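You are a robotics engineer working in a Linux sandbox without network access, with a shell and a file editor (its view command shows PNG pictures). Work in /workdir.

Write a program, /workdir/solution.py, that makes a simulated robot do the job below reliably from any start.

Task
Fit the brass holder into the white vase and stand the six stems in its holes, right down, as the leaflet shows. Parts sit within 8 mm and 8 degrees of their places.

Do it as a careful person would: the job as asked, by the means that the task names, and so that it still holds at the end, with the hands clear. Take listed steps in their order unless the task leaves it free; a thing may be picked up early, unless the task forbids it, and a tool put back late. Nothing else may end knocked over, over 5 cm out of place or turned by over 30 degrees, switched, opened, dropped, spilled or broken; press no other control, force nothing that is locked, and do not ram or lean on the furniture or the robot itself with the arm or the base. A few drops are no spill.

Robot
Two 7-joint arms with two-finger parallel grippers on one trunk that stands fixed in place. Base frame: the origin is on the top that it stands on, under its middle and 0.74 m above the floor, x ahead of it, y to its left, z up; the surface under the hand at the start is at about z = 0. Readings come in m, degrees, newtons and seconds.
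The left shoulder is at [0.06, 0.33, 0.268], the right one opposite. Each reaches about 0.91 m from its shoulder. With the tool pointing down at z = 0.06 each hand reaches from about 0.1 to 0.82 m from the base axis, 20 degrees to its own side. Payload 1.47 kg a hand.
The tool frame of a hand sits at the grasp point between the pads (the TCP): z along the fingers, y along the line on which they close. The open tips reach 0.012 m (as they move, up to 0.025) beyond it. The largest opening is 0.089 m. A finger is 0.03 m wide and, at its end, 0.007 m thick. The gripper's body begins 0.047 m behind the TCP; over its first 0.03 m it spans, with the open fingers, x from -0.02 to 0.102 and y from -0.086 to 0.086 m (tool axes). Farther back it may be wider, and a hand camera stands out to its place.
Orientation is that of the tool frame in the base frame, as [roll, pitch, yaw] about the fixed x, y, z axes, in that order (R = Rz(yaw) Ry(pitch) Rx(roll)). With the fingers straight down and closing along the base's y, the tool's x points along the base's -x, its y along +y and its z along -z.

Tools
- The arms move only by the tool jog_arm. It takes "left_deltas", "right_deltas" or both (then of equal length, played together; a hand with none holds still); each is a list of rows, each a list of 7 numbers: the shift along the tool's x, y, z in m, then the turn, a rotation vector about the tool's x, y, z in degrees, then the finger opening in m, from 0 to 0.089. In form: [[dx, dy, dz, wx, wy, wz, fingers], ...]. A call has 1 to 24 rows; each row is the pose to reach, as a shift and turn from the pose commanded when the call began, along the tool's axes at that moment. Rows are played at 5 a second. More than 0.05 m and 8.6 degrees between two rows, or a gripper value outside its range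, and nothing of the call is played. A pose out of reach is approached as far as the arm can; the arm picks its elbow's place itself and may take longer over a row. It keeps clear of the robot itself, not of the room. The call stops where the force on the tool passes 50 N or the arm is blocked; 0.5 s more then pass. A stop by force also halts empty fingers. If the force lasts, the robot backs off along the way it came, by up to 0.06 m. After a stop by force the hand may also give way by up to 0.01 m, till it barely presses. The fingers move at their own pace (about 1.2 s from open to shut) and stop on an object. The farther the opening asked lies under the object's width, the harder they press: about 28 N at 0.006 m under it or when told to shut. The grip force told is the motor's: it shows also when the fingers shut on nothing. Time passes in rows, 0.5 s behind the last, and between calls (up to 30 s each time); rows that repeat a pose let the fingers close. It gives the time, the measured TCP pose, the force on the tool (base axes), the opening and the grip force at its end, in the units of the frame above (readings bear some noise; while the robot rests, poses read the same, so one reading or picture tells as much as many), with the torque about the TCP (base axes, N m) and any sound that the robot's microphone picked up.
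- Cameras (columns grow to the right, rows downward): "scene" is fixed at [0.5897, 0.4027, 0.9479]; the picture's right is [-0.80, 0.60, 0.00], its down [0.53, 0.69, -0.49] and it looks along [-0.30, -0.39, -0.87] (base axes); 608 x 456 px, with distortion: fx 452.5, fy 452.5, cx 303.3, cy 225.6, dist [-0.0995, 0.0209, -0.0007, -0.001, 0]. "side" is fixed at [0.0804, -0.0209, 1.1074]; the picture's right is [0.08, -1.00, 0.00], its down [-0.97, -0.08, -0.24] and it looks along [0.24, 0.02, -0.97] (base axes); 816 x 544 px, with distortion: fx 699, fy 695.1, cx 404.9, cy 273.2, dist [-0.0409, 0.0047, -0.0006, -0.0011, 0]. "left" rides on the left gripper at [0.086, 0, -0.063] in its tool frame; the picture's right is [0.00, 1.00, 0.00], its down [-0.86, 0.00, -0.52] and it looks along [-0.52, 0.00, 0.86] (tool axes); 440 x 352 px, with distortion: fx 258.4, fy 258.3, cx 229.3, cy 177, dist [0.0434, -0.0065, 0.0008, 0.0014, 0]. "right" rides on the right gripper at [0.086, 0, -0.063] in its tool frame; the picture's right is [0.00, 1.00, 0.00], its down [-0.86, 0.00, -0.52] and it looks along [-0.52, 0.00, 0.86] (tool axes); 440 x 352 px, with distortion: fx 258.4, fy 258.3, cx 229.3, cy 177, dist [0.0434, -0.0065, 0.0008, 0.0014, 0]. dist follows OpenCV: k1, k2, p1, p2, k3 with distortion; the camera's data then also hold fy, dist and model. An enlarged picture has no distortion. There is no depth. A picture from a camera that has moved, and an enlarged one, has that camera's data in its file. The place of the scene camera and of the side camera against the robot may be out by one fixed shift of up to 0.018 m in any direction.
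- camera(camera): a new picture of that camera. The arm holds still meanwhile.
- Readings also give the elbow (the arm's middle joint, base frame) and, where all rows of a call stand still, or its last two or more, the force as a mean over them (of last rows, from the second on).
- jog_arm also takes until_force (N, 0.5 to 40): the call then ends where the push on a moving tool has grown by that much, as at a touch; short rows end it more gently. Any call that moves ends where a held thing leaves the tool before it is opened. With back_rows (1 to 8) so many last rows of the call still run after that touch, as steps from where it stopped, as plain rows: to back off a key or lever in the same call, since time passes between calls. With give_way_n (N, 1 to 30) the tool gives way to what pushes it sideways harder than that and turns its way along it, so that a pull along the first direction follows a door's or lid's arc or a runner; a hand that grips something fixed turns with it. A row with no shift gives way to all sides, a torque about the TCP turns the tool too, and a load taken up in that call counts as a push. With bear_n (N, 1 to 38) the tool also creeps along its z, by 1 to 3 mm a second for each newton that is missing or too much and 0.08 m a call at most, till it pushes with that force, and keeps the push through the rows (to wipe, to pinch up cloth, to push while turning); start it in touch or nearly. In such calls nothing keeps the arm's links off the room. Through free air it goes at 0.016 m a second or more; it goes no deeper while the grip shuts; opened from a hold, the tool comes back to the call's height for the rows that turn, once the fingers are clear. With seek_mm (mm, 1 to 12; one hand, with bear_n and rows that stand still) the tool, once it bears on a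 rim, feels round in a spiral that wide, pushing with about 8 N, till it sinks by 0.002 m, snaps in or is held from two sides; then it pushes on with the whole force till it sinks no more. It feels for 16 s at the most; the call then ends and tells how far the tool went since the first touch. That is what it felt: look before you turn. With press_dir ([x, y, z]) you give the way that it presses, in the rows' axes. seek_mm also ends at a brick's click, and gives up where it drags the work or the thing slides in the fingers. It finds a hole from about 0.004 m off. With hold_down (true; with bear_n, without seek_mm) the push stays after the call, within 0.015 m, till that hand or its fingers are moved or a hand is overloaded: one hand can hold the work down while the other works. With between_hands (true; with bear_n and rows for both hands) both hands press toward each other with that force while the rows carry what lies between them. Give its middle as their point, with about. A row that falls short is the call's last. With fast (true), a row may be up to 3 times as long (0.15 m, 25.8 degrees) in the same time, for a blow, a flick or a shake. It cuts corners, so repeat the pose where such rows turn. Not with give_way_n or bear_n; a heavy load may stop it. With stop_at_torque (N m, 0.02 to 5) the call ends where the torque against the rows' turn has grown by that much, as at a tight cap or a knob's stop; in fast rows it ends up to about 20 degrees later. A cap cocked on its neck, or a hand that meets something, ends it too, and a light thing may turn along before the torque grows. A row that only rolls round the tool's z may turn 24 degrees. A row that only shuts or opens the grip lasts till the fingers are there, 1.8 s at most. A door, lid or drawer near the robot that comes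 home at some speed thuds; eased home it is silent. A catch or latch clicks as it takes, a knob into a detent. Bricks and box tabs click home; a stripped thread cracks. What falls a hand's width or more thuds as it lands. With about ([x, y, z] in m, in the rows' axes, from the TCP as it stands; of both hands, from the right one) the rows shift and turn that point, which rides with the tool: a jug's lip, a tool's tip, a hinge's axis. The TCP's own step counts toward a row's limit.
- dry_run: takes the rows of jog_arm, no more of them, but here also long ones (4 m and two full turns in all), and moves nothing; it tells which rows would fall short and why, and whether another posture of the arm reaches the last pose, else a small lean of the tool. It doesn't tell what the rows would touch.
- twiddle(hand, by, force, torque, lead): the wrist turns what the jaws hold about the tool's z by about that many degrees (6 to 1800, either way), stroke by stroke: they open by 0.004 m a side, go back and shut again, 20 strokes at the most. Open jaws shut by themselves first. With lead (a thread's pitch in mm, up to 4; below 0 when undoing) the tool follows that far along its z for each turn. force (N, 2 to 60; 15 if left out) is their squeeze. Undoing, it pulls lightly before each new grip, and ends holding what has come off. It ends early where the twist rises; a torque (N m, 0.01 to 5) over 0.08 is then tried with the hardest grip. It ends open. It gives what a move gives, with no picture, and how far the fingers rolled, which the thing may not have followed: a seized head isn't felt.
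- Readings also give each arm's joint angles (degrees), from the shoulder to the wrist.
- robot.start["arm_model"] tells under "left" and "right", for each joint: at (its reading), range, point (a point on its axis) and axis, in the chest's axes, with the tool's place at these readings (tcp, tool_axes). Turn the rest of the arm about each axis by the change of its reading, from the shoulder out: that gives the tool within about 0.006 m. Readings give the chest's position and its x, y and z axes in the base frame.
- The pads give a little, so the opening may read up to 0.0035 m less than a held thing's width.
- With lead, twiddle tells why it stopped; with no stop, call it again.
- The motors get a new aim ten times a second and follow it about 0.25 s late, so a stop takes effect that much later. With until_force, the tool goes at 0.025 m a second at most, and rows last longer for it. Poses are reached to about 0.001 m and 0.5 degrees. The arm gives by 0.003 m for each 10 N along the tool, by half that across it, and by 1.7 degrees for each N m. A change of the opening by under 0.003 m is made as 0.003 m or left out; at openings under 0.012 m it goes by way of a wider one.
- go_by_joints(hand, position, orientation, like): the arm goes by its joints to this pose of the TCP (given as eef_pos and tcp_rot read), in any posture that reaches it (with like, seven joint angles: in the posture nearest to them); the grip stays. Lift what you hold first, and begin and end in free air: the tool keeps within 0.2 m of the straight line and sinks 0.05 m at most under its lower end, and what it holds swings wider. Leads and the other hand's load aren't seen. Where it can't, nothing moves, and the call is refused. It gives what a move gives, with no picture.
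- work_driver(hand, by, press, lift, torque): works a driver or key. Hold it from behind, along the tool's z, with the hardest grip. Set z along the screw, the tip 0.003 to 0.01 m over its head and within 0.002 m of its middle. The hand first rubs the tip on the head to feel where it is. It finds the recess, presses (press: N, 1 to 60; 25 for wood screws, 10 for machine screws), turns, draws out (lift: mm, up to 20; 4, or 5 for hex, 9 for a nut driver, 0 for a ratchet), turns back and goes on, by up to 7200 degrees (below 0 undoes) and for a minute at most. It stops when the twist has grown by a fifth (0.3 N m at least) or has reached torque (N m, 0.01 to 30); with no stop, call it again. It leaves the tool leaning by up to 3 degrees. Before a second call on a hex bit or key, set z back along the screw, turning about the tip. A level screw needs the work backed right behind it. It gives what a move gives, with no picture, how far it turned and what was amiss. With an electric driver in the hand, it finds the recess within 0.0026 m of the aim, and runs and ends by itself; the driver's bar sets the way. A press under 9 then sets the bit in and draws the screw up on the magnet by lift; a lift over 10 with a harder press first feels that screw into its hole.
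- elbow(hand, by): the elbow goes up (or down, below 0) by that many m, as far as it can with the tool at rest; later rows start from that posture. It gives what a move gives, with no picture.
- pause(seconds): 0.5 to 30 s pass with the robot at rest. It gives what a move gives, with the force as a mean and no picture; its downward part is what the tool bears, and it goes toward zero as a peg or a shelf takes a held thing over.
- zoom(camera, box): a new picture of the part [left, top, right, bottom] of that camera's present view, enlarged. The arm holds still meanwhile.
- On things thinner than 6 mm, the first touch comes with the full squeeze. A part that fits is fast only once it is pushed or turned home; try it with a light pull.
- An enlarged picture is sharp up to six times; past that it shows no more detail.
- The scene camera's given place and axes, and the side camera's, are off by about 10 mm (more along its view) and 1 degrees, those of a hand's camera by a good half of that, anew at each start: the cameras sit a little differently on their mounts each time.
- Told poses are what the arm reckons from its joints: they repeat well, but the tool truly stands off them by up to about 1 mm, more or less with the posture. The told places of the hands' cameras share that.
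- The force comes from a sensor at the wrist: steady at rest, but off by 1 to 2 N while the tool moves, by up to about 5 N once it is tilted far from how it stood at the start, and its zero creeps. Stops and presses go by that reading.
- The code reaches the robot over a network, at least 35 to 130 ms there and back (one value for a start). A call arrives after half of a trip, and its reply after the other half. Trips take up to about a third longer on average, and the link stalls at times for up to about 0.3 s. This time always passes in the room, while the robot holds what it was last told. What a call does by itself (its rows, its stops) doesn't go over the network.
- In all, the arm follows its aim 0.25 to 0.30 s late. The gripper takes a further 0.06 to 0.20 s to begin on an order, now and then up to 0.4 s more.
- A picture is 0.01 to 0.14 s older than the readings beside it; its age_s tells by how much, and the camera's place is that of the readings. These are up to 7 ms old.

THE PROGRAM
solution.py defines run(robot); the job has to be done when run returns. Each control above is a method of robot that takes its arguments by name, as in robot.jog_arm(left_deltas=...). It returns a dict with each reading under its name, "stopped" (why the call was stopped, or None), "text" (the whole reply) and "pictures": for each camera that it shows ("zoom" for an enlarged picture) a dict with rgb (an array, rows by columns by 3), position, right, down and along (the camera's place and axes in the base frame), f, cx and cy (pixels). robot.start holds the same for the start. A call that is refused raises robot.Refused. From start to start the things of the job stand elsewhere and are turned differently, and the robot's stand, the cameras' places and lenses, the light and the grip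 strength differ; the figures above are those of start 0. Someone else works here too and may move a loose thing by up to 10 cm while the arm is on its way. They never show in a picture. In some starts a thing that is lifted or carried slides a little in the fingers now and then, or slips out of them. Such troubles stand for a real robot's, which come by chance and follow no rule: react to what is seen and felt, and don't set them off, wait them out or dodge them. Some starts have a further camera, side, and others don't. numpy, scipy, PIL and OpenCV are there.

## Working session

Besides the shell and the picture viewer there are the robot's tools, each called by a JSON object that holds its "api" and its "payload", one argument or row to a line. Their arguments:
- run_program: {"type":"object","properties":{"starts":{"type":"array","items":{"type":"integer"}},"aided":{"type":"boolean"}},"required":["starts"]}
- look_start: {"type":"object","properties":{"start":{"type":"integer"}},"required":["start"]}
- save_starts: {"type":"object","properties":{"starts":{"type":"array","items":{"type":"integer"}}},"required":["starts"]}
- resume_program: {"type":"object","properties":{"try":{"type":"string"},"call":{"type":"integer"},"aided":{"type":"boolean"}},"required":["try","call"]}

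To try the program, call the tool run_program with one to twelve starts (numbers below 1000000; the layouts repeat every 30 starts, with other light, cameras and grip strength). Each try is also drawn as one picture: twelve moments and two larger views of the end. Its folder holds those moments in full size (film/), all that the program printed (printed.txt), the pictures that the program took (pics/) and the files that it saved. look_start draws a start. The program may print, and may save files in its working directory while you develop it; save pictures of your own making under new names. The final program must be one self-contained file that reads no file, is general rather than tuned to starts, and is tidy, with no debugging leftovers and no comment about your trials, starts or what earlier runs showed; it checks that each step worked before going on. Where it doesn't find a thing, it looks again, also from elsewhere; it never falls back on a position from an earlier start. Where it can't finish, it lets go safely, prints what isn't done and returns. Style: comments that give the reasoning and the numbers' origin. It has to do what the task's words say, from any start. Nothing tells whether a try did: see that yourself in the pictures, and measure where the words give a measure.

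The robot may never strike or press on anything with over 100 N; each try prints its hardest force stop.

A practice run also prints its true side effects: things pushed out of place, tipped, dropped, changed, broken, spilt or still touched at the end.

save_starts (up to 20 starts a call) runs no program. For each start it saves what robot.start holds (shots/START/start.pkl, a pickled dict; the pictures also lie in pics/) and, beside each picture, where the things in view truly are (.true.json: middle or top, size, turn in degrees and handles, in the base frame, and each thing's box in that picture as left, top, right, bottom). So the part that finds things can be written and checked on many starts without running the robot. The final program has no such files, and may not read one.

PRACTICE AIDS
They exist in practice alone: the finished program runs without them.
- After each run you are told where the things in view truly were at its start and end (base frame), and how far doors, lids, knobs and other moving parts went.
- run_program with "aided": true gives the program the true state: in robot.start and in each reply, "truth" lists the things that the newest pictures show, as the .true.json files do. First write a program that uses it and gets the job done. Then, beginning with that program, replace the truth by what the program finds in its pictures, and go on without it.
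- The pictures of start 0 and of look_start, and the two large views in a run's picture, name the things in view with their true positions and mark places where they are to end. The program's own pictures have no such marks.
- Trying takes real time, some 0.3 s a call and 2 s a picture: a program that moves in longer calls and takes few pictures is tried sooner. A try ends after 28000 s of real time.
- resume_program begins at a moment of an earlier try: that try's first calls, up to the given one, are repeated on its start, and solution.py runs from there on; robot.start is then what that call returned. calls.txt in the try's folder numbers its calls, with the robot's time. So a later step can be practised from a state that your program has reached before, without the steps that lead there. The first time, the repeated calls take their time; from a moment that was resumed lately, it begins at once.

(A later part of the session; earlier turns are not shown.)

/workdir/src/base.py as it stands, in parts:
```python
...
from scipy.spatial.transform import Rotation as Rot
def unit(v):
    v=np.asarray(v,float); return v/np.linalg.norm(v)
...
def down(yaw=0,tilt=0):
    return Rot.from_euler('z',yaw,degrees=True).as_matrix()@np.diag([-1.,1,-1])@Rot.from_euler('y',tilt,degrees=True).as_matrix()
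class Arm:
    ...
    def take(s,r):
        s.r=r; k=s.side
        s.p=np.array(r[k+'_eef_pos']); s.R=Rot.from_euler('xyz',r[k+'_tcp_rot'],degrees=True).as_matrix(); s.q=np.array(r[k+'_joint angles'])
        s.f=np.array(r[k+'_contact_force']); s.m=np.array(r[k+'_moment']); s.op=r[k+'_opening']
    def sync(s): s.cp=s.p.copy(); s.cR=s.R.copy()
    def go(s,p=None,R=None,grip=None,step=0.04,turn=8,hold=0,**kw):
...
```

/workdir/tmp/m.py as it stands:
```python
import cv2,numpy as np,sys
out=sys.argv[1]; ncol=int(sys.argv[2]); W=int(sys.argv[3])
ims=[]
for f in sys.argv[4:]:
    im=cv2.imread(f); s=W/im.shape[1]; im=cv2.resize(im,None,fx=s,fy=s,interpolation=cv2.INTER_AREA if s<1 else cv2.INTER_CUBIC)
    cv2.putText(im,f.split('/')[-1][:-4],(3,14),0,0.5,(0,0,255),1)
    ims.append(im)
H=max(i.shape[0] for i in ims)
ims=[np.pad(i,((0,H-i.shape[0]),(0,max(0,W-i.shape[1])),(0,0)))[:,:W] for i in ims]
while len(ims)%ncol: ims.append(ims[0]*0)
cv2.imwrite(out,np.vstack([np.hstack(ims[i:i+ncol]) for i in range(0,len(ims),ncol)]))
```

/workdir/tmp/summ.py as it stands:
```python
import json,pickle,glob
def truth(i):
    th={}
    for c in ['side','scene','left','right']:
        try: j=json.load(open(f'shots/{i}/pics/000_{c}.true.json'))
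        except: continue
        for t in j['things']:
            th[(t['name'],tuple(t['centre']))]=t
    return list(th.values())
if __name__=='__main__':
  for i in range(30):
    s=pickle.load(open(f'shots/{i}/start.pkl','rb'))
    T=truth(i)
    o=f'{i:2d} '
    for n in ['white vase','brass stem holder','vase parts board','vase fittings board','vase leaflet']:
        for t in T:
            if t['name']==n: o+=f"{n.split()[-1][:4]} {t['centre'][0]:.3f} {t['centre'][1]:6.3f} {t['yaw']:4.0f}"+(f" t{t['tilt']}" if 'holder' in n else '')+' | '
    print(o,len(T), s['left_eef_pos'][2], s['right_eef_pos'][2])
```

{"api": "run_program", "payload": {
  "starts": [0],
  "aided": true
}}

```text
start 0: the program ran to its end; ended at 39 s after 39 calls; force stops 0; side effects: none; picture: runs/006_start0/film.png
truly, at the start (base frame, m): white vase middle [0.432, -0.086, 0.043], turned 66.0 degrees; brass stem holder middle [0.31, -0.479, 0.032], turned 71.0 degrees; yellow drumstick flower middle [0.274, 0.37, 0.036], turned -84.0 degrees; long eucalyptus sprig middle [0.313, 0.309, 0.036], turned -84.0 degrees; short eucalyptus sprig middle [0.289, 0.226, 0.036], turned -84.0 degrees; yellow drumstick flower middle [0.297, 0.161, 0.036], turned -84.0 degrees; long eucalyptus sprig middle [0.354, -0.264, 0.036], turned -90.0 degrees; short eucalyptus sprig middle [0.322, -0.349, 0.036], turned -90.0 degrees; vase parts board middle [0.317, 0.274, 0.02], turned -84.0 degrees; vase leaflet middle [0.636, 0.029, 0.133], turned -86.0 degrees; vase fittings board middle [0.355, -0.364, 0.02], turned -90.0 degrees
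truly, at the end (base frame, m): white vase middle [0.432, -0.086, 0.043], turned 66.0 degrees; brass stem holder middle [0.431, -0.087, 0.095], turned 66.0 degrees; yellow drumstick flower middle [0.274, 0.37, 0.036], turned -84.0 degrees; long eucalyptus sprig middle [0.313, 0.309, 0.036], turned -84.0 degrees; short eucalyptus sprig middle [0.289, 0.226, 0.036], turned -84.0 degrees; yellow drumstick flower middle [0.297, 0.161, 0.036], turned -84.0 degrees; long eucalyptus sprig middle [0.354, -0.264, 0.036], turned -90.0 degrees; short eucalyptus sprig middle [0.322, -0.349, 0.036], turned -90.0 degrees; vase fittings board middle [0.355, -0.364, 0.02], turned -90.0 degrees; vase leaflet middle [0.636, 0.029, 0.133], turned -86.0 degrees; vase parts board middle [0.317, 0.274, 0.02], turned -84.0 degrees
0521
right_grip_force: 27.5
right_joint angles: [35.8, 2.0, -2.6, 130.1, 0.4, 47.9, -33.0]
right_elbow: [0.1121, -0.2949, 0.559]
right joints allow a turn about the tool's z of: [200.0, -140.0]
chest position: [-0.0001, -0.0, 0.2681]
chest axes: [[1.0, 0.0, 0.0], [0.0, 1.0, 0.0], [0.0, 0.0, 1.0]]
stopped in row 4 (right hand): the force on the tool changed by as much as was asked; the commanded pose now lies on the row's line, as far along as the tool got
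right t 22.3 p [ 0.432  -0.0855  0.1405] err [0.  0.1 0. ] 0.0 q [ 35.8   2.   -2.6 130.    0.4  47.9 -33. ] f [ 0.   0.1 -0.2] m [-0.01  0.    0.  ] op 0.0704
right t 23.2 p [ 0.4315 -0.0862  0.1998] err [-0.5 -0.2 -0.2] 0.0 q [ 3.550e+01 -3.000e+00 -2.200e+00  1.252e+02  1.000e-01  5.780e+01
 -3.280e+01] f [ 0.1 -0.1 -0.3] m [0.02 0.02 0.  ] op 0.0704
[{'name': 'white vase', 'centre': [0.432, -0.086, 0.043], 'size': [0.168, 0.056, 0.085], 'yaw': 66.0, 'tilt': 0, 'foot_top_z': [0.0, 0.085]}, {'name': 'brass stem holder', 'centre': [0.431, -0.087, 0.095], 'size': [0.166, 0.052, 0.046], 'yaw': 66.0, 'tilt': 7, 'foot_top_z': [0.061, 0.129]}]
right t 24.5 p [ 0.4318 -0.0859  0.2006] err [-0.2  0.1  0.6] 0.0 q [ 3.550e+01 -3.000e+00 -2.200e+00  1.251e+02  1.000e-01  5.780e+01
 -3.280e+01] f [ 0.1 -0.1  0. ] m [0.02 0.01 0.  ] op 0.0887
right t 27.5 p [ 0.4318 -0.0855  0.2498] err [-0.2  0.5 -0.2] 0.14 q [  37.3   -5.4   -3.8  119.3   -0.3   66.2 -122.3] f [ 0.1 -0.1  0. ] m [ 0.01  0.02 -0.01] op 0.0887
right t 29.2 p [ 0.4777 -0.0843  0.16  ] err [ 0.1  0.1 -0.2] 0.33 q [  27.3   27.3   -6.8   92.    19.9   88.3 -139.2] f [0.2 0.  0.1] m [0.   0.02 0.01] op 0.0887
right t 30.7 p [ 0.4938 -0.0486  0.1567] err [ 0.1 -0.3 -0.4] 0.17 q [  30.2   43.1   -5.8   67.6   15.9  103.7 -126.7] f [ 0.1 -0.2  0.1] m [ 0.02  0.01 -0.01] op 0.0887
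right t 31.9 p [ 0.5044 -0.0243  0.1531] err [ -5.  -11.2   2.1] 4.07 q [  30.5   64.    -4.4   32.6   14.9  123.3 -117. ] f [ 0.6 -0.2  0.2] m [ 0.04  0.05 -0.02] op 0.0887
right t 34.0 p [ 0.456  -0.1321  0.1539] err [ -5.4 -11.2  -6.3] 3.7 q [  23.2   13.9  -10.1  113.7   28.8   75.4 -159. ] f [ 0.5 -0.2 -0.1] m [0.03 0.07 0.02] op 0.0887
right t 35.6 p [ 0.4402 -0.168   0.1489] err [ -5.1 -10.9  -8.2] 3.97 q [   1.1    7.7    5.1  124.9   35.2   70.3 -175.5] f [ 0.3 -0.3  0.1] m [0.05 0.03 0.01] op 0.0887
right t 38.9 p [ 0.4251 -0.2028  0.1396] err [ -4.5 -10.5 -11.4] 3.83 q [ -84.4   69.3   89.2  133.6  -27.2   61.6 -138. ] f [ 0.5 -0.1  0.6] m [-0.05  0.04  0.05] op 0.0887
```

```bash
cd /workdir; P=runs/006_start0/pics; head -12 runs/006_start0/printed.txt | cut -c1-250; ls $P | grep png | tr '\n' ' '; python3 tmp/m.py tmp/m1.png 4 440 $(ls $P/*.png | grep -v 000_ )
```

```text
left t 2.8 p [0.2506 0.3992 0.3306] err [ 0.6 -0.8  0.6] 0.14 q [  44.6  -71.   -28.   138.7  -27.9  107.8 -154.5] f [ 0.1 -0.5 -0.1] m [ 0.08  0.01 -0.01] op 0.0887
right t 6.3 p [ 0.3097 -0.4795  0.1997] err [-0.3 -0.5 -0.3] 0.37 q [ 10.7 -43.2 -36.8 151.2 -25.9  68.2 -78.6] f [0.1 0.  0.1] m [-0.01  0.02  0.01] op 0.0887
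right t 7.9 p [ 0.3098 -0.4783  0.0663] err [-0.2  0.7  0.3] 0.14 q [ 14.2 -23.1 -51.  163.  -31.   36.3 -79.5] f [0. 0. 0.] m [0. 0. 0.] op 0.0887
right t 10.0 p [ 0.3099 -0.4783  0.0664] err [-0.1  0.7  0.4] 0.1 q [ 14.1 -23.2 -50.9 163.  -31.1  36.2 -79.5] f [-0.1  0.   0.5] m [-0.01 -0.03  0.  ] op 0.0521
right t 11.8 p [ 0.3099 -0.4784  0.2   ] err [-0.1  0.6  0. ] 0.14 q [ 10.7 -43.5 -36.5 151.4 -26.1  68.2 -78.3] f [ 0.   0.  -1.7] m [0.01 0.01 0.  ] op 0.0521
[0.1, -0.2, -1.8]
right t 17.1 p [ 0.4321 -0.0865  0.2005] err [ 0.1 -0.5  0.5] 0.14 q [ 36.2  -3.   -3.  125.    0.   57.9 -32.8] f [ 0.3  0.  -1.3] m [-0.01  0.03  0.  ] op 0.0521
right t 19.2 p [ 0.4317 -0.0853  0.1498] err [-0.3  0.7 -0.2] 0.1 q [ 35.9   1.1  -2.6 129.3   0.2  49.6 -32.8] f [ 0.3  0.  -1.2] m [0.   0.04 0.01] op 0.0521
STOP stopped in row 4 (right hand): the force on the tool changed by as much as was asked; the commanded pose now lies on the row's line, as far along as the tool got
right t 21.0 p [ 0.432  -0.0856  0.1405] err [0.  0.4 0.5] 0.22 q [ 35.8   2.   -2.6 130.1   0.4  47.9 -33. ] f [-0.3 -0.7  0. ] m [0.03 0.   0.01] op 0.0521
t: 21.0
left_eef_pos: [0.2506, 0.3992, 0.3306]
000_left.png 000_right.png 000_scene.png 000_side.png 005_right.png 007_right.png 011_right.png 012_zoom.png 016_right.png 018_right.png 019_zoom.png 023_scene.png 028_right.png 029_zoom.png 031_right.png 032_zoom.png 034_right.png 035_zoom.png 037_right.png 038_zoom.png 041_right.png 042_zoom.png 044_right.png 045_zoom.png 
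```

View /workdir/tmp/m1.png

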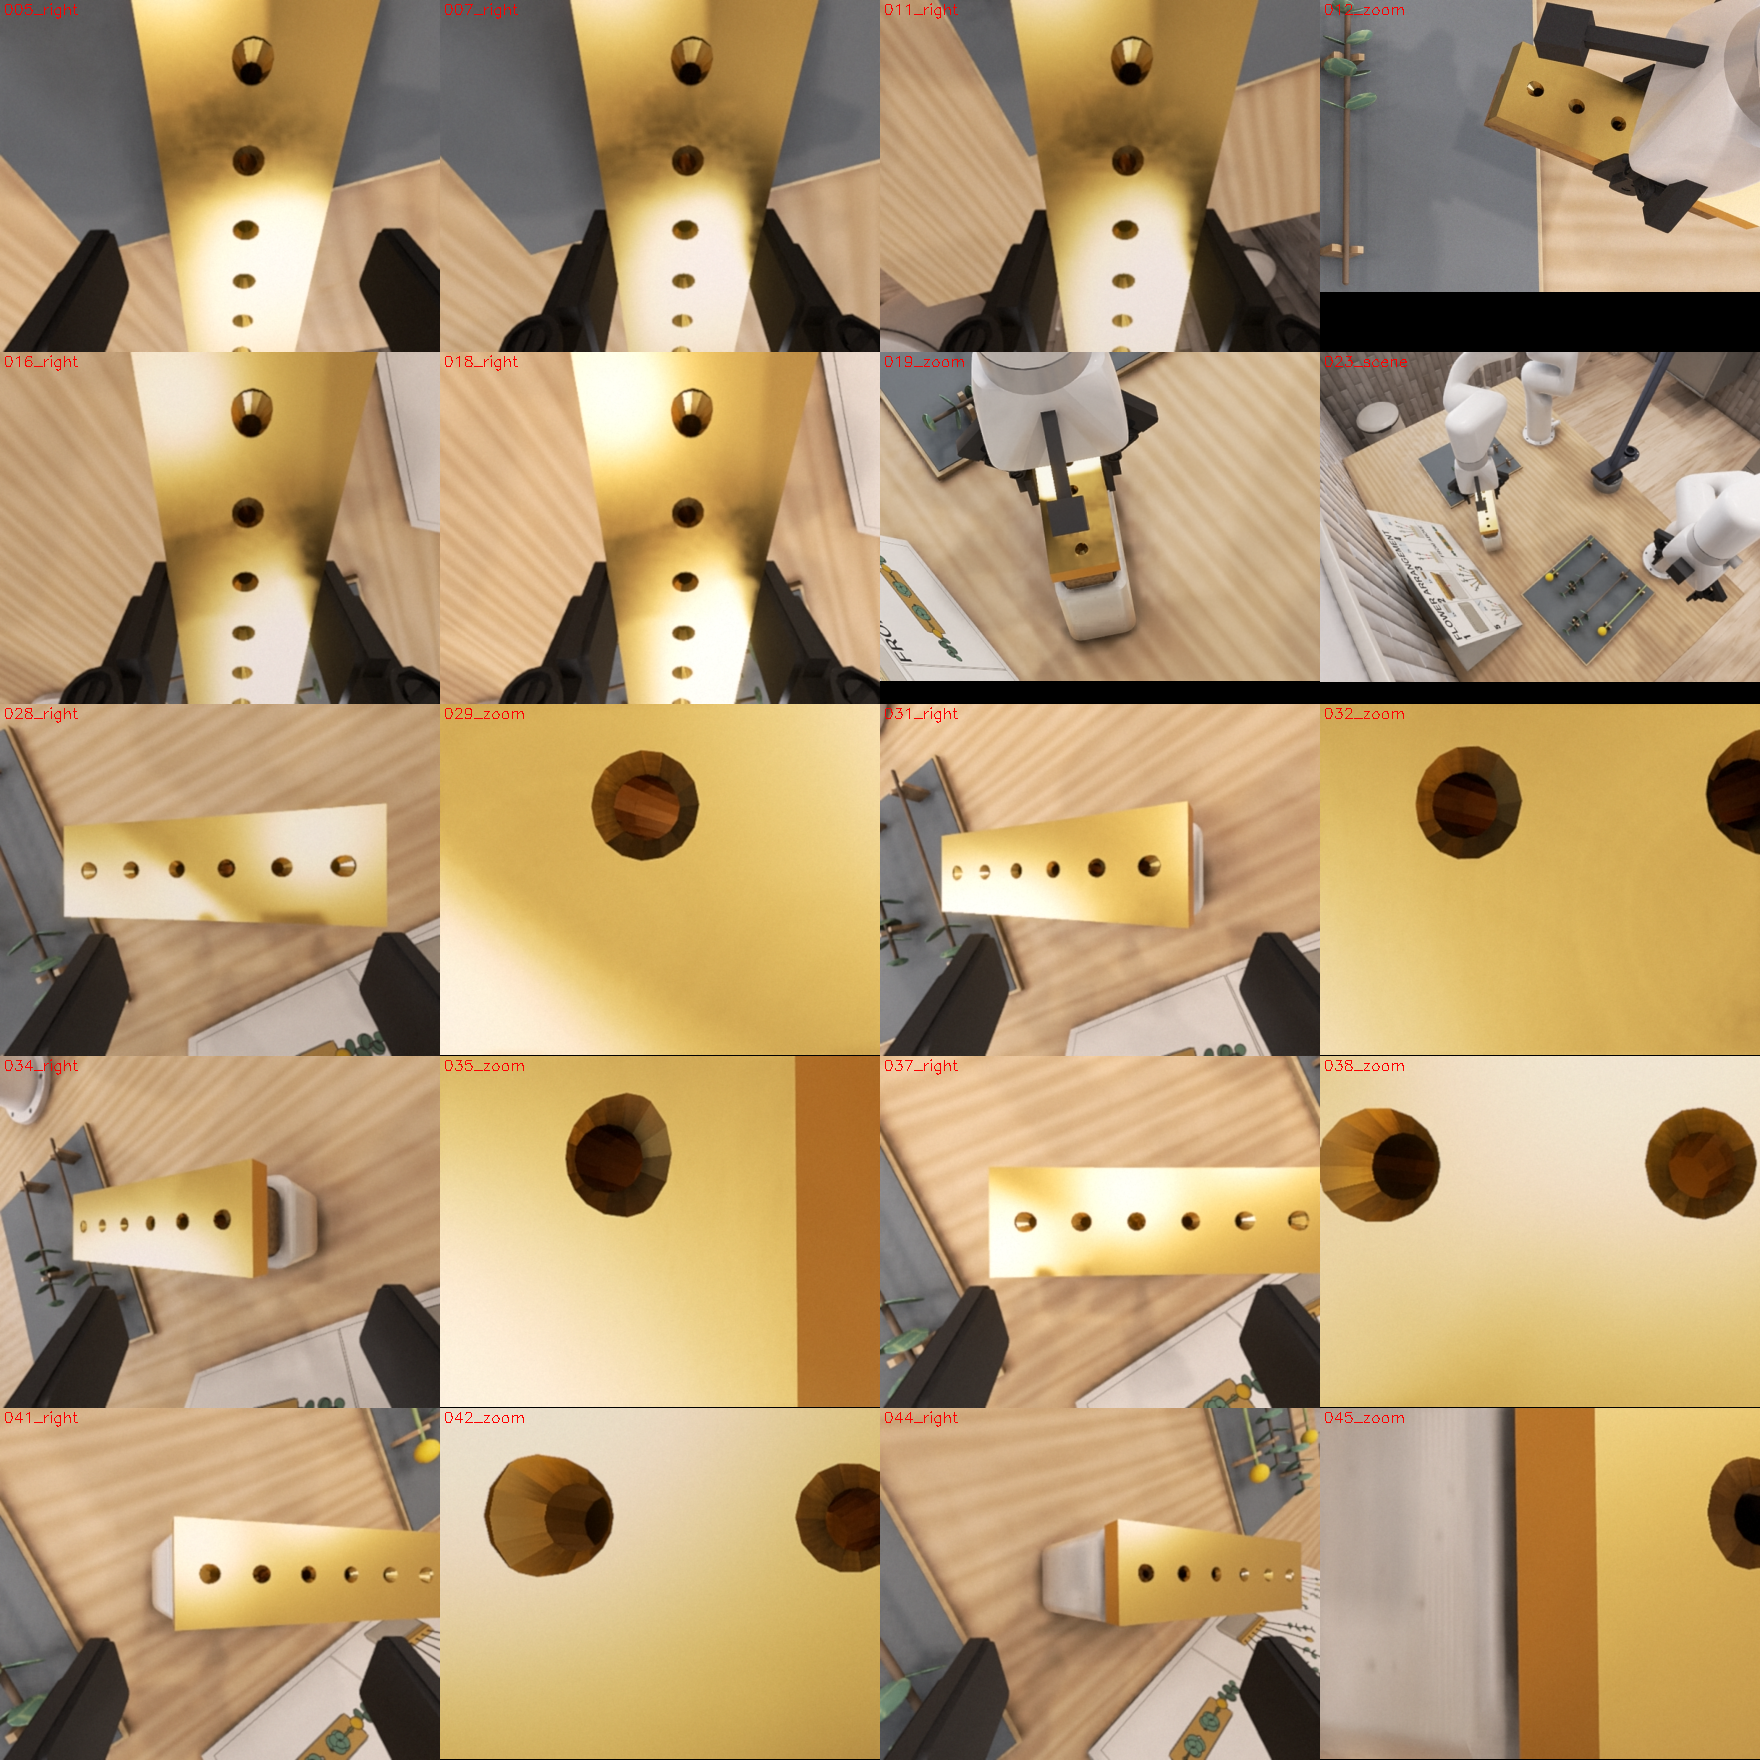

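```bash
cd /workdir; sed -i "s/^def unit(v):/np.set_printoptions(suppress=True,linewidth=200)\ndef unit(v):/" src/base.py; cat >> src/base.py <<'E'
RC=Rot.from_matrix(np.array([[0,1,0],[-0.856,0,-0.517],[-0.517,0,0.856]]).T).as_matrix()
def campose(cam,target,dn):
    along=unit(np.array(target)-cam); rt=unit(np.cross(dn,along)); dn=np.cross(along,rt)
    Rt=np.column_stack([rt,dn,along])@RC.T
    return np.array(cam)-Rt@[0.086,0,-0.063],Rt
def proj(p,P):
    R=np.array([p['right'],p['down'],p['along']]); c=R@(np.array(P)-p['position']); return p['cx']+p['f']*c[0]/c[2],p['cy']+p['f']*c[1]/c[2]
def zoomat(robot,cam,p,P,z):
    u,v=proj(p,P); h,w=p['rgb'].shape[:2]; a,b=w/z/2,h/z/2
    u=min(max(u,a),w-a); v=min(max(v,b),h-b)
    return robot.zoom(camera=cam,box=[round(u-a),round(v-b),round(u+a),round(v+b)])
E
cat src/base.py > solution.py; cat >> solution.py <<'E'
def run(robot):
    L=Arm(robot,'left'); R=Arm(robot,'right')
    tr={t['name']:t for t in robot.start['truth']}
    H=tr['brass stem holder']; V=tr['white vase']
    L.go([0.25,0.40,0.33],down(0))
    v=np.array(V['centre']); a=np.radians(V['yaw']); ex=np.array([np.cos(a),np.sin(a),0]); ey=np.array([-np.sin(a),np.cos(a),0]); ez=np.array([0,0,1.])
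    top=np.array([v[0],v[1],0.085])
    R.go(*campose(top+0.17*ez,top,-ey),hold=2)
    p=robot.camera(camera='right')['pictures']['right']
    for s in [-0.06,0,0.06]: zoomat(robot,'right',p,top+s*ex,3.2)
    R.go(*campose(top+0.17*ez+0.08*ey,top,-ey),hold=2)
    p=robot.camera(camera='right')['pictures']['right']
    for s in [-0.06,0.06]: zoomat(robot,'right',p,top+s*ex,3.2)
    R.go([v[0],v[1],0.25],down(-24))
    c=np.array(H['centre']); Rh=down(H['yaw']-180)
    R.go([c[0],c[1],0.20],Rh)
    R.go([c[0],c[1],0.066],Rh,hold=1)
    R.go(grip=0.0)
    R.go([c[0],c[1],0.20],hold=2)
    P=np.array([0.36,-0.12,0.25])
    R.go(P,down(-180+10))
    L.go([0.36,0.25,0.3],down(0))
    # left camera looks at the holder from the side
    ctr=P-[0,0,0.034]
    L.go([0.36,0.20,0.30],down(45))
    print(robot.dry_run(left_deltas=[[0,0,0,0,0,-20,0.089]])['text'])
    p,Rt=campose(ctr+[0,0.25,0.0],ctr,[0,0,1.])
    try:
        r=robot.go_by_joints(hand='left',position=list(p),orientation=list(Rot.from_matrix(Rt).as_euler('xyz',degrees=True))); print(r['text']); L.take(r); L.sync()
    except robot.Refused as e: print('refused',e)
    p=robot.camera(camera='left')['pictures']['left']
    zoomat(robot,'left',p,ctr,2)
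    for s in [-0.06,0.06]: zoomat(robot,'left',p,ctr+[s,0,0],5)
    R.go(P,down(-90),hold=2)
    p=robot.camera(camera='left')['pictures']['left']
    zoomat(robot,'left',p,ctr,3)
    R.go(P,Rot.from_euler('x',35,degrees=True).as_matrix()@down(-90),hold=2)
    p=robot.camera(camera='left')['pictures']['left']
    zoomat(robot,'left',p,ctr,2.5)
    for d in [0.0003]*5+[-0.0003]*8+[0.001,-0.001,0.002,-0.002]:
        R.go(R.cp+[d,d,0])
E
```

```text
(no output)
```

{"api": "run_program", "payload": {
  "starts": [0],
  "aided": true
}}

```text
start 0: the program ran to its end; ended at 46 s after 47 calls; force stops 0; side effects: fv holder is still touched; picture: runs/007_start0/film.png
truly, at the start (base frame, m): white vase middle [0.432, -0.086, 0.043], turned 66.0 degrees; brass stem holder middle [0.31, -0.479, 0.032], turned 71.0 degrees; yellow drumstick flower middle [0.274, 0.37, 0.036], turned -84.0 degrees; long eucalyptus sprig middle [0.313, 0.309, 0.036], turned -84.0 degrees; short eucalyptus sprig middle [0.289, 0.226, 0.036], turned -84.0 degrees; yellow drumstick flower middle [0.297, 0.161, 0.036], turned -84.0 degrees; long eucalyptus sprig middle [0.354, -0.264, 0.036], turned -90.0 degrees; short eucalyptus sprig middle [0.322, -0.349, 0.036], turned -90.0 degrees; vase parts board middle [0.317, 0.274, 0.02], turned -84.0 degrees; vase leaflet middle [0.636, 0.029, 0.133], turned -86.0 degrees; vase fittings board middle [0.355, -0.364, 0.02], turned -90.0 degrees
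truly, at the end (base frame, m): white vase middle [0.432, -0.086, 0.043], turned 66.0 degrees; brass stem holder middle [0.36, -0.101, 0.222], turned 90.0 degrees; yellow drumstick flower middle [0.274, 0.37, 0.036], turned -84.0 degrees; long eucalyptus sprig middle [0.313, 0.309, 0.036], turned -84.0 degrees; short eucalyptus sprig middle [0.289, 0.226, 0.036], turned -84.0 degrees; yellow drumstick flower middle [0.297, 0.161, 0.036], turned -84.0 degrees; long eucalyptus sprig middle [0.354, -0.264, 0.036], turned -90.0 degrees; short eucalyptus sprig middle [0.322, -0.349, 0.036], turned -90.0 degrees; vase leaflet middle [0.636, 0.029, 0.133], turned -86.0 degrees; vase fittings board middle [0.355, -0.364, 0.02], turned -90.0 degrees; vase parts board middle [0.317, 0.274, 0.02], turned -84.0 degrees
.5] f [ 0.4 -0.1 -1.2] m [-0.04  0.06  0.03] op 0.0521
right t 34.9 p [ 0.3609 -0.1184  0.2499] err [-0.   0.7 -0.1] 0.14 q [ 46.1 -34.  -24.6 150.   24.4  49.2 -80.6] f [ 0.4 -0.2 -1.2] m [-0.02  0.06  0.04] op 0.0521
right t 35.7 p [ 0.3609 -0.1184  0.2499] err [-0.3  0.4 -0.1] 0.14 q [ 46.1 -34.  -24.6 150.   24.4  49.2 -80.6] f [ 0.4 -0.2 -1.2] m [-0.03  0.05  0.03] op 0.0521
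right t 36.4 p [ 0.3609 -0.1184  0.2499] err [-0.6  0.1 -0.1] 0.14 q [ 46.1 -34.  -24.6 150.   24.4  49.2 -80.6] f [ 0.2 -0.4 -1.1] m [0.   0.03 0.02] op 0.0521
right t 37.2 p [ 0.3609 -0.1184  0.2499] err [-0.3  0.4 -0.1] 0.14 q [ 46.1 -34.  -24.6 150.   24.4  49.2 -80.6] f [ 0.3 -0.2 -1. ] m [-0.04  0.05  0.03] op 0.0521
right t 38.0 p [ 0.3609 -0.1184  0.2499] err [-0.   0.7 -0.1] 0.14 q [ 46.1 -34.  -24.6 150.   24.4  49.2 -80.6] f [ 0.3  0.  -1. ] m [-0.05  0.04  0.02] op 0.0521
right t 38.8 p [ 0.3609 -0.1184  0.2499] err [ 0.3  1.  -0.1] 0.14 q [ 46.1 -34.  -24.6 150.   24.4  49.2 -80.6] f [ 0.4  0.1 -1.2] m [-0.05  0.05  0.03] op 0.0521
right t 39.5 p [ 0.3602 -0.1191  0.2504] err [-0.1  0.6  0.4] 0.14 q [ 46.  -34.2 -24.5 150.1  24.2  49.3 -80.5] f [ 0.4 -0.3 -1. ] m [-0.02  0.06  0.03] op 0.0521
right t 40.3 p [ 0.3603 -0.1191  0.2505] err [0.3 0.9 0.5] 0.14 q [ 46.  -34.2 -24.5 150.1  24.2  49.3 -80.5] f [ 0.2 -0.3 -1.3] m [0.01 0.04 0.02] op 0.0521
right t 41.1 p [ 0.3595 -0.1201  0.2499] err [-0.2  0.2 -0.1] 0.14 q [ 45.9 -34.4 -24.5 150.3  24.2  49.4 -80.5] f [ 0.3 -0.3 -0.9] m [-0.03  0.05  0.03] op 0.0521
right t 41.9 p [ 0.3596 -0.1201  0.2499] err [ 0.2  0.5 -0.1] 0.14 q [ 45.9 -34.4 -24.5 150.2  24.2  49.4 -80.5] f [ 0.3 -0.2 -1.4] m [-0.01  0.04  0.03] op 0.0521
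right t 42.7 p [ 0.3589 -0.1206  0.2505] err [-0.2  0.3  0.5] 0.14 q [ 45.7 -34.7 -24.5 150.3  24.   49.5 -80.4] f [ 0.3 -0.2 -1.1] m [-0.03  0.04  0.03] op 0.0521
right t 43.5 p [ 0.3606 -0.1193  0.2504] err [0.5 0.6 0.4] 0.14 q [ 45.9 -34.2 -24.6 150.   24.2  49.3 -80.6] f [ 0.3 -0.1 -1.2] m [-0.01  0.01  0.01] op 0.0521
right t 44.2 p [ 0.3587 -0.1202  0.25  ] err [-0.4  0.7  0. ] 0.14 q [ 45.8 -34.6 -24.5 150.4  24.1  49.4 -80.5] f [ 0.4 -0.1 -1.3] m [-0.01  0.05  0.02] op 0.0521
right t 45.0 p [ 0.3613 -0.1188  0.2502] err [0.2 0.1 0.2] 0.14 q [ 46.1 -33.9 -24.6 149.8  24.3  49.3 -80.6] f [ 0.1 -0.2 -1.2] m [-0.01  0.02  0.01] op 0.0521
right t 45.8 p [ 0.3592 -0.1207  0.2498] err [ 0.1  0.2 -0.2] 0.14 q [ 45.7 -34.5 -24.6 150.3  24.1  49.4 -80.6] f [ 0.  -0.2 -1.3] m [-0.01  0.    0.  ] op 0.0521
```

```bash
cd /workdir; P=runs/007_start0/pics; head -42 runs/007_start0/printed.txt | cut -c1-200 | grep -v '^right_\|^left_\|chest'; ls $P | grep png | tr '\n' ' '; python3 tmp/m.py tmp/m1.png 4 440 $(ls $P/*.png | grep -v 000_ )
```

```text
left t 2.1 p [0.2497 0.3998 0.3303] err [-0.3 -0.2  0.3] 0.14 q [  44.5  -71.2  -28.   138.8  -27.9  107.8 -154.6] f [ 0.2 -0.7  0.3] m [0.11 0.02 0.  ] op 0.0887
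right t 4.1 p [ 0.4693 -0.1022  0.1562] err [-0.2  0.5 -0.4] 0.12 q [  48.    25.4  -34.6  100.5   32.3   86.6 -153.3] f [ 0.4  0.1 -0.2] m [0.   0.06 0.03] op 0.0887
right t 6.1 p [ 0.4308 -0.0851  0.1828] err [-0.3  0.5 -0.7] 0.23 q [  65.6    0.7  -34.5  123.4    6.3   59.5 -128.5] f [0.3 0.  0. ] m [0.   0.05 0.01] op 0.0887
right t 7.2 p [ 0.4323 -0.0856  0.2504] err [0.3 0.4 0.4] 0.37 q [  65.9   -6.5  -31.4  119.3   -3.3   66.1 -120.1] f [ 0.3  0.2 -0.3] m [-0.02  0.04  0.  ] op 0.0887
right t 10.0 p [ 0.3093 -0.4791  0.2005] err [-0.7 -0.1  0.5] 0.3 q [ 18.5 -48.1 -42.7 150.7 -31.8  71.6 -73. ] f [ 0.4 -0.2 -0.1] m [ 0.01  0.06 -0.01] op 0.0887
right t 11.6 p [ 0.3099 -0.479   0.0658] err [-0.1  0.  -0.2] 0.17 q [ 24.4 -29.2 -62.6 161.9 -41.9  40.6 -71.5] f [ 0.  -0.2 -0.2] m [0.02 0.02 0.  ] op 0.0887
right t 13.7 p [ 0.31   -0.4787  0.0661] err [0.  0.3 0.1] 0.14 q [ 24.3 -29.3 -62.5 161.9 -41.9  40.7 -71.4] f [ 0.1 -0.1  0. ] m [0.02 0.02 0.  ] op 0.0521
right t 15.5 p [ 0.3101 -0.479   0.2   ] err [0.1 0.  0. ] 0.17 q [ 18.  -47.4 -42.  150.8 -31.5  71.2 -73.1] f [ 0.   0.1 -1.5] m [-0.01  0.01  0.  ] op 0.0521
right t 18.8 p [ 0.3599 -0.1208  0.2504] err [-0.1 -0.8  0.4] 0.33 q [ 26.9 -21.    7.1 133.9   2.7  67.1  22.2] f [-0.1  0.  -1.3] m [ 0.   -0.01  0.  ] op 0.0521
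left t 20.4 p [0.3604 0.2499 0.2999] err [ 0.4 -0.1 -0.1] 0.33 q [  59.7  -41.   -32.4  133.9  -20.9   83.  -143.3] f [ 0.  -0.7 -0.1] m [ 0.1  -0.02  0.  ] op 0.0887
left t 22.2 p [0.3604 0.2    0.2999] err [ 0.4  0.  -0.1] 0.3 q [ 52.4 -32.7 -22.3 132.4 -12.3  78.6 -99. ] f [-0.3  0.1  0. ] m [-0.01 -0.05  0.  ] op 0.0887
every row is in reach
t: 26.2
right t 30.4 p [ 0.3601 -0.119   0.2497] err [ 0.1  1.  -0.3] 0.14 q [ 40.6 -20.9  -4.9 134.1  -2.   66.6 -53. ] f [ 0.2 -0.1 -1.2] m [0.01 0.04 0.  ] op 0.0521
right t 32.4 p [ 0.3603 -0.1194  0.2505] err [0.3 0.6 0.5] 0.09 q [ 46.  -34.3 -24.6 150.1  24.2  49.4 -80.5] f [ 0.2 -0.1 -1.2] m [-0.04  0.03  0.02] op 0.0521
right t 33.3 p [ 0.3601 -0.1193  0.2503] err [-0.2  0.4  0.3] 0.14 q [ 46.  -34.2 -24.6 150.1  24.2  49.3 -80.5] f [ 0.3 -0.2 -1. ] m [-0.04  0.05  0.03] op 0.0521
right t 34.1 p [ 0.3602 -0.1193  0.2504] err [-0.4  0.1  0.4] 0.14 q [ 46.  -34.2 -24.6 150.1  24.2  49.3 -80.5] f [ 0.4 -0.1 -1.2] m [-0.04  0.06  0.03] op 0.0521
right t 34.9 p [ 0.3609 -0.1184  0.2499] err [-0.   0.7 -0.1] 0.14 q [ 46.1 -34.  -24.6 150.   24.4  49.2 -80.6] f [ 0.4 -0.2 -1.2] m [-0.02  0.06  0.04] op 0.0521
right t 35.7 p [ 0.3609 -0.1184  0.2499] err [-0.3  0.4 -0.1] 0.14 q [ 46.1 -34.  -24.6 150.   24.4  49.2 -80.6] f [ 0.4 -0.2 -1.2] m [-0.03  0.05  0.03] op 0.0521
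right t 36.4 p [ 0.3609 -0.1184  0.2499] err [-0.6  0.1 -0.1] 0.14 q [ 46.1 -34.  -24.6 150.   24.4  49.2 -80.6] f [ 0.2 -0.4 -1.1] m [0.   0.03 0.02] op 0.0521
right t 37.2 p [ 0.3609 -0.1184  0.2499] err [-0.3  0.4 -0.1] 0.14 q [ 46.1 -34.  -24.6 150.   24.4  49.2 -80.6] f [ 0.3 -0.2 -1. ] m [-0.04  0.05  0.03] op 0.0521
right t 38.0 p [ 0.3609 -0.1184  0.2499] err [-0.   0.7 -0.1] 0.14 q [ 46.1 -34.  -24.6 150.   24.4  49.2 -80.6] f [ 0.3  0.  -1. ] m [-0.05  0.04  0.02] op 0.0521
right t 38.8 p [ 0.3609 -0.1184  0.2499] err [ 0.3  1.  -0.1] 0.14 q [ 46.1 -34.  -24.6 150.   24.4  49.2 -80.6] f [ 0.4  0.1 -1.2] m [-0.05  0.05  0.03] op 0.0521
right t 39.5 p [ 0.3602 -0.1191  0.2504] err [-0.1  0.6  0.4] 0.14 q [ 46.  -34.2 -24.5 150.1  24.2  49.3 -80.5] f [ 0.4 -0.3 -1. ] m [-0.02  0.06  0.03] op 0.0521
000_left.png 000_right.png 000_scene.png 000_side.png 003_right.png 004_zoom.png 005_zoom.png 006_zoom.png 009_right.png 010_zoom.png 011_zoom.png 025_left.png 026_zoom.png 027_zoom.png 028_zoom.png 030_left.png 031_zoom.png 034_left.png 035_zoom.png 
```

View /workdir/tmp/m1.png

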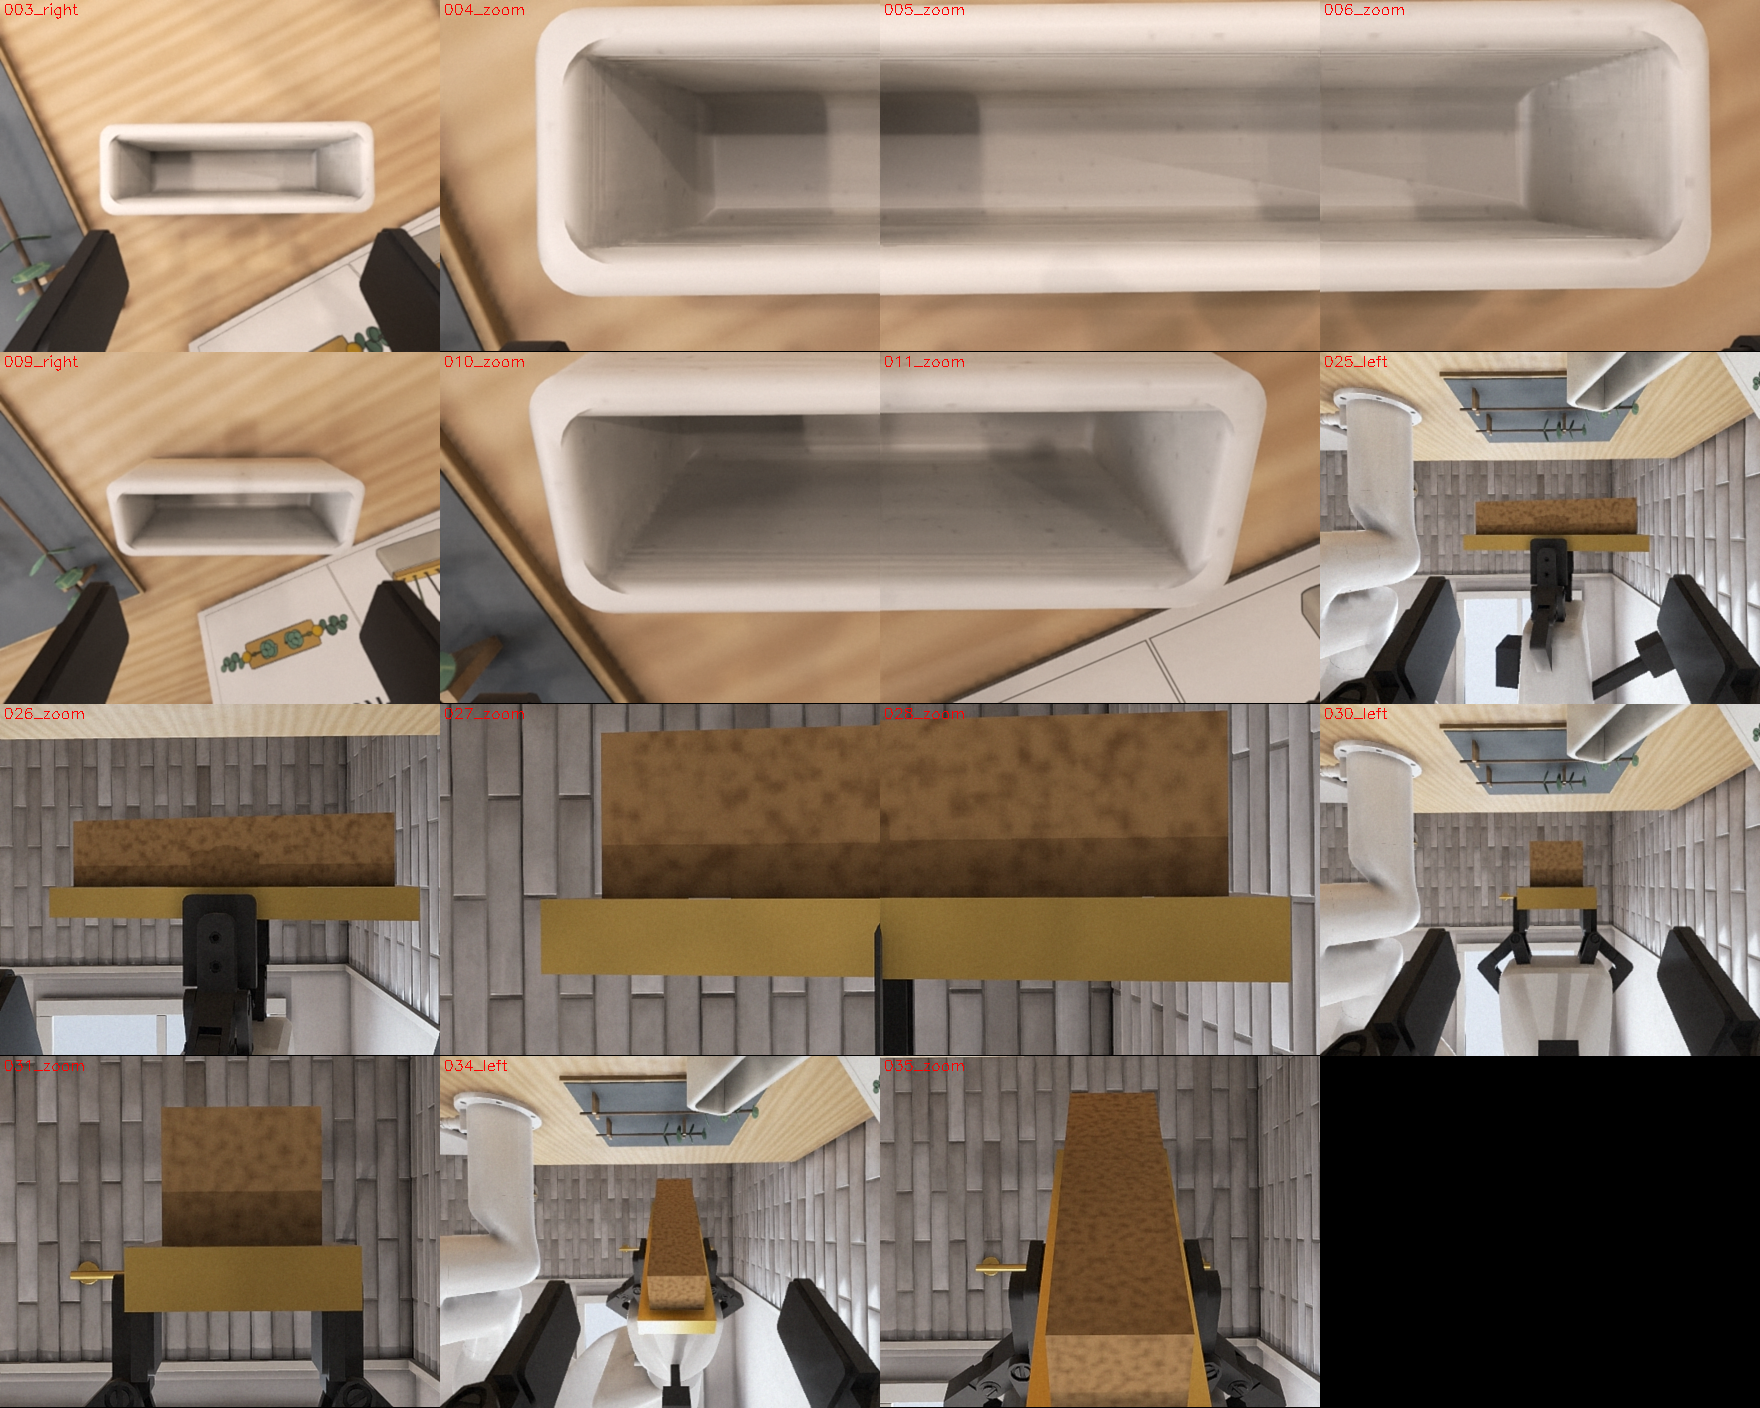

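```bash
cd /workdir; cat > tmp/tri.py <<'E'
import pickle,cv2,numpy as np,sys
# overlay a guess of the pole and the leaflet
sys.path.insert(0,'tmp')
from summ import truth
def proj(p,P):
    P=np.array(P,float)
    R=np.array([p['right'],p['down'],p['along']]); c=(P-p['position'])@R.T
    K=np.array([[p['f'],0,p['cx']],[0,p.get('fy',p['f']),p['cy']],[0,0,1]])
    return cv2.projectPoints(c.reshape(-1,3),np.zeros(3),np.zeros(3),K,np.array(p.get('dist',np.zeros(5)),float))[0].reshape(P.shape[:-1]+(2,))
def ray(p,uv):
    K=np.array([[p['f'],0,p['cx']],[0,p.get('fy',p['f']),p['cy']],[0,0,1]])
    x=cv2.undistortPoints(np.array([[uv]],float),K,np.array(p.get('dist',np.zeros(5)),float))[0,0]
    return np.array([p['right'],p['down'],p['along']]).T@np.r_[x,1]
def hit(p,uv,ax,val):
    d=ray(p,uv); return p['position']+d*(val-p['position'][ax])/d[ax]
if __name__=='__main__':
    np.set_printoptions(precision=3,suppress=True)
    S=lambda i:pickle.load(open(f'shots/{i}/start.pkl','rb'))['pictures']
    p=S(6)['scene']
    for uv in [(392,297),(500,150),(505,125),(382,300),(370,278)]: print('6',hit(p,uv,1,0))
    p=S(1)['scene']
    for uv in [(433,155),(478,10),(422,195),(398,160),(470,143)]: print('1',hit(p,uv,1,0))
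    p=S(3)['scene']
    for uv in [(212,170),(186,80),(225,200)]: print('3',hit(p,uv,1,0))
    p=S(3)['scene']; L=[t for t in truth(3) if 'leaflet' in t['name']][0]; print(L)
    print(hit(p,(362,374),2,0),hit(p,(452,425),2,0),hit(p,(480,338),2,0.265),hit(p,(530,182),2,0.265))
    p=S(1)['scene']; L=[t for t in truth(1) if 'leaflet' in t['name']][0]; print(L)
    print(hit(p,(186,304),2,0),hit(p,(72,347),2,0),hit(p,(50,228),2,0.265),hit(p,(28,87),2,0.265))
E
python3 tmp/tri.py
```

```text
6 [-0.021  0.     0.029]
6 [-0.14   0.     0.764]
6 [-0.131  0.     0.825]
6 [ 0.007  0.    -0.022]
6 [0.06  0.    0.064]
1 [0.    0.    0.105]
1 [-0.043  0.     0.39 ]
1 [0.01  0.    0.007]
1 [0.089 0.    0.119]
1 [-0.098  0.     0.108]
3 [-0.005  0.     0.081]
3 [-0.035  0.     0.328]
3 [ 0.021  0.    -0.014]
{'name': 'vase leaflet', 'centre': [0.634, -0.105, 0.133], 'size': [0.42, 0.193, 0.265], 'yaw': -94.0, 'tilt': 0, 'foot_top_z': [0.0, 0.265], 'box': [88, 182, 387, 362]}
[ 0.539 -0.318  0.   ] [ 0.721 -0.342  0.   ] [ 0.691 -0.333  0.265] [0.718 0.053 0.265]
{'name': 'vase leaflet', 'centre': [0.644, -0.128, 0.133], 'size': [0.42, 0.193, 0.265], 'yaw': -90.0, 'tilt': 0, 'foot_top_z': [0.0, 0.265], 'box': [107, 171, 465, 365]}
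[0.55  0.064 0.   ] [0.743 0.071 0.   ] [0.695 0.112 0.265] [ 0.698 -0.336  0.265]
```

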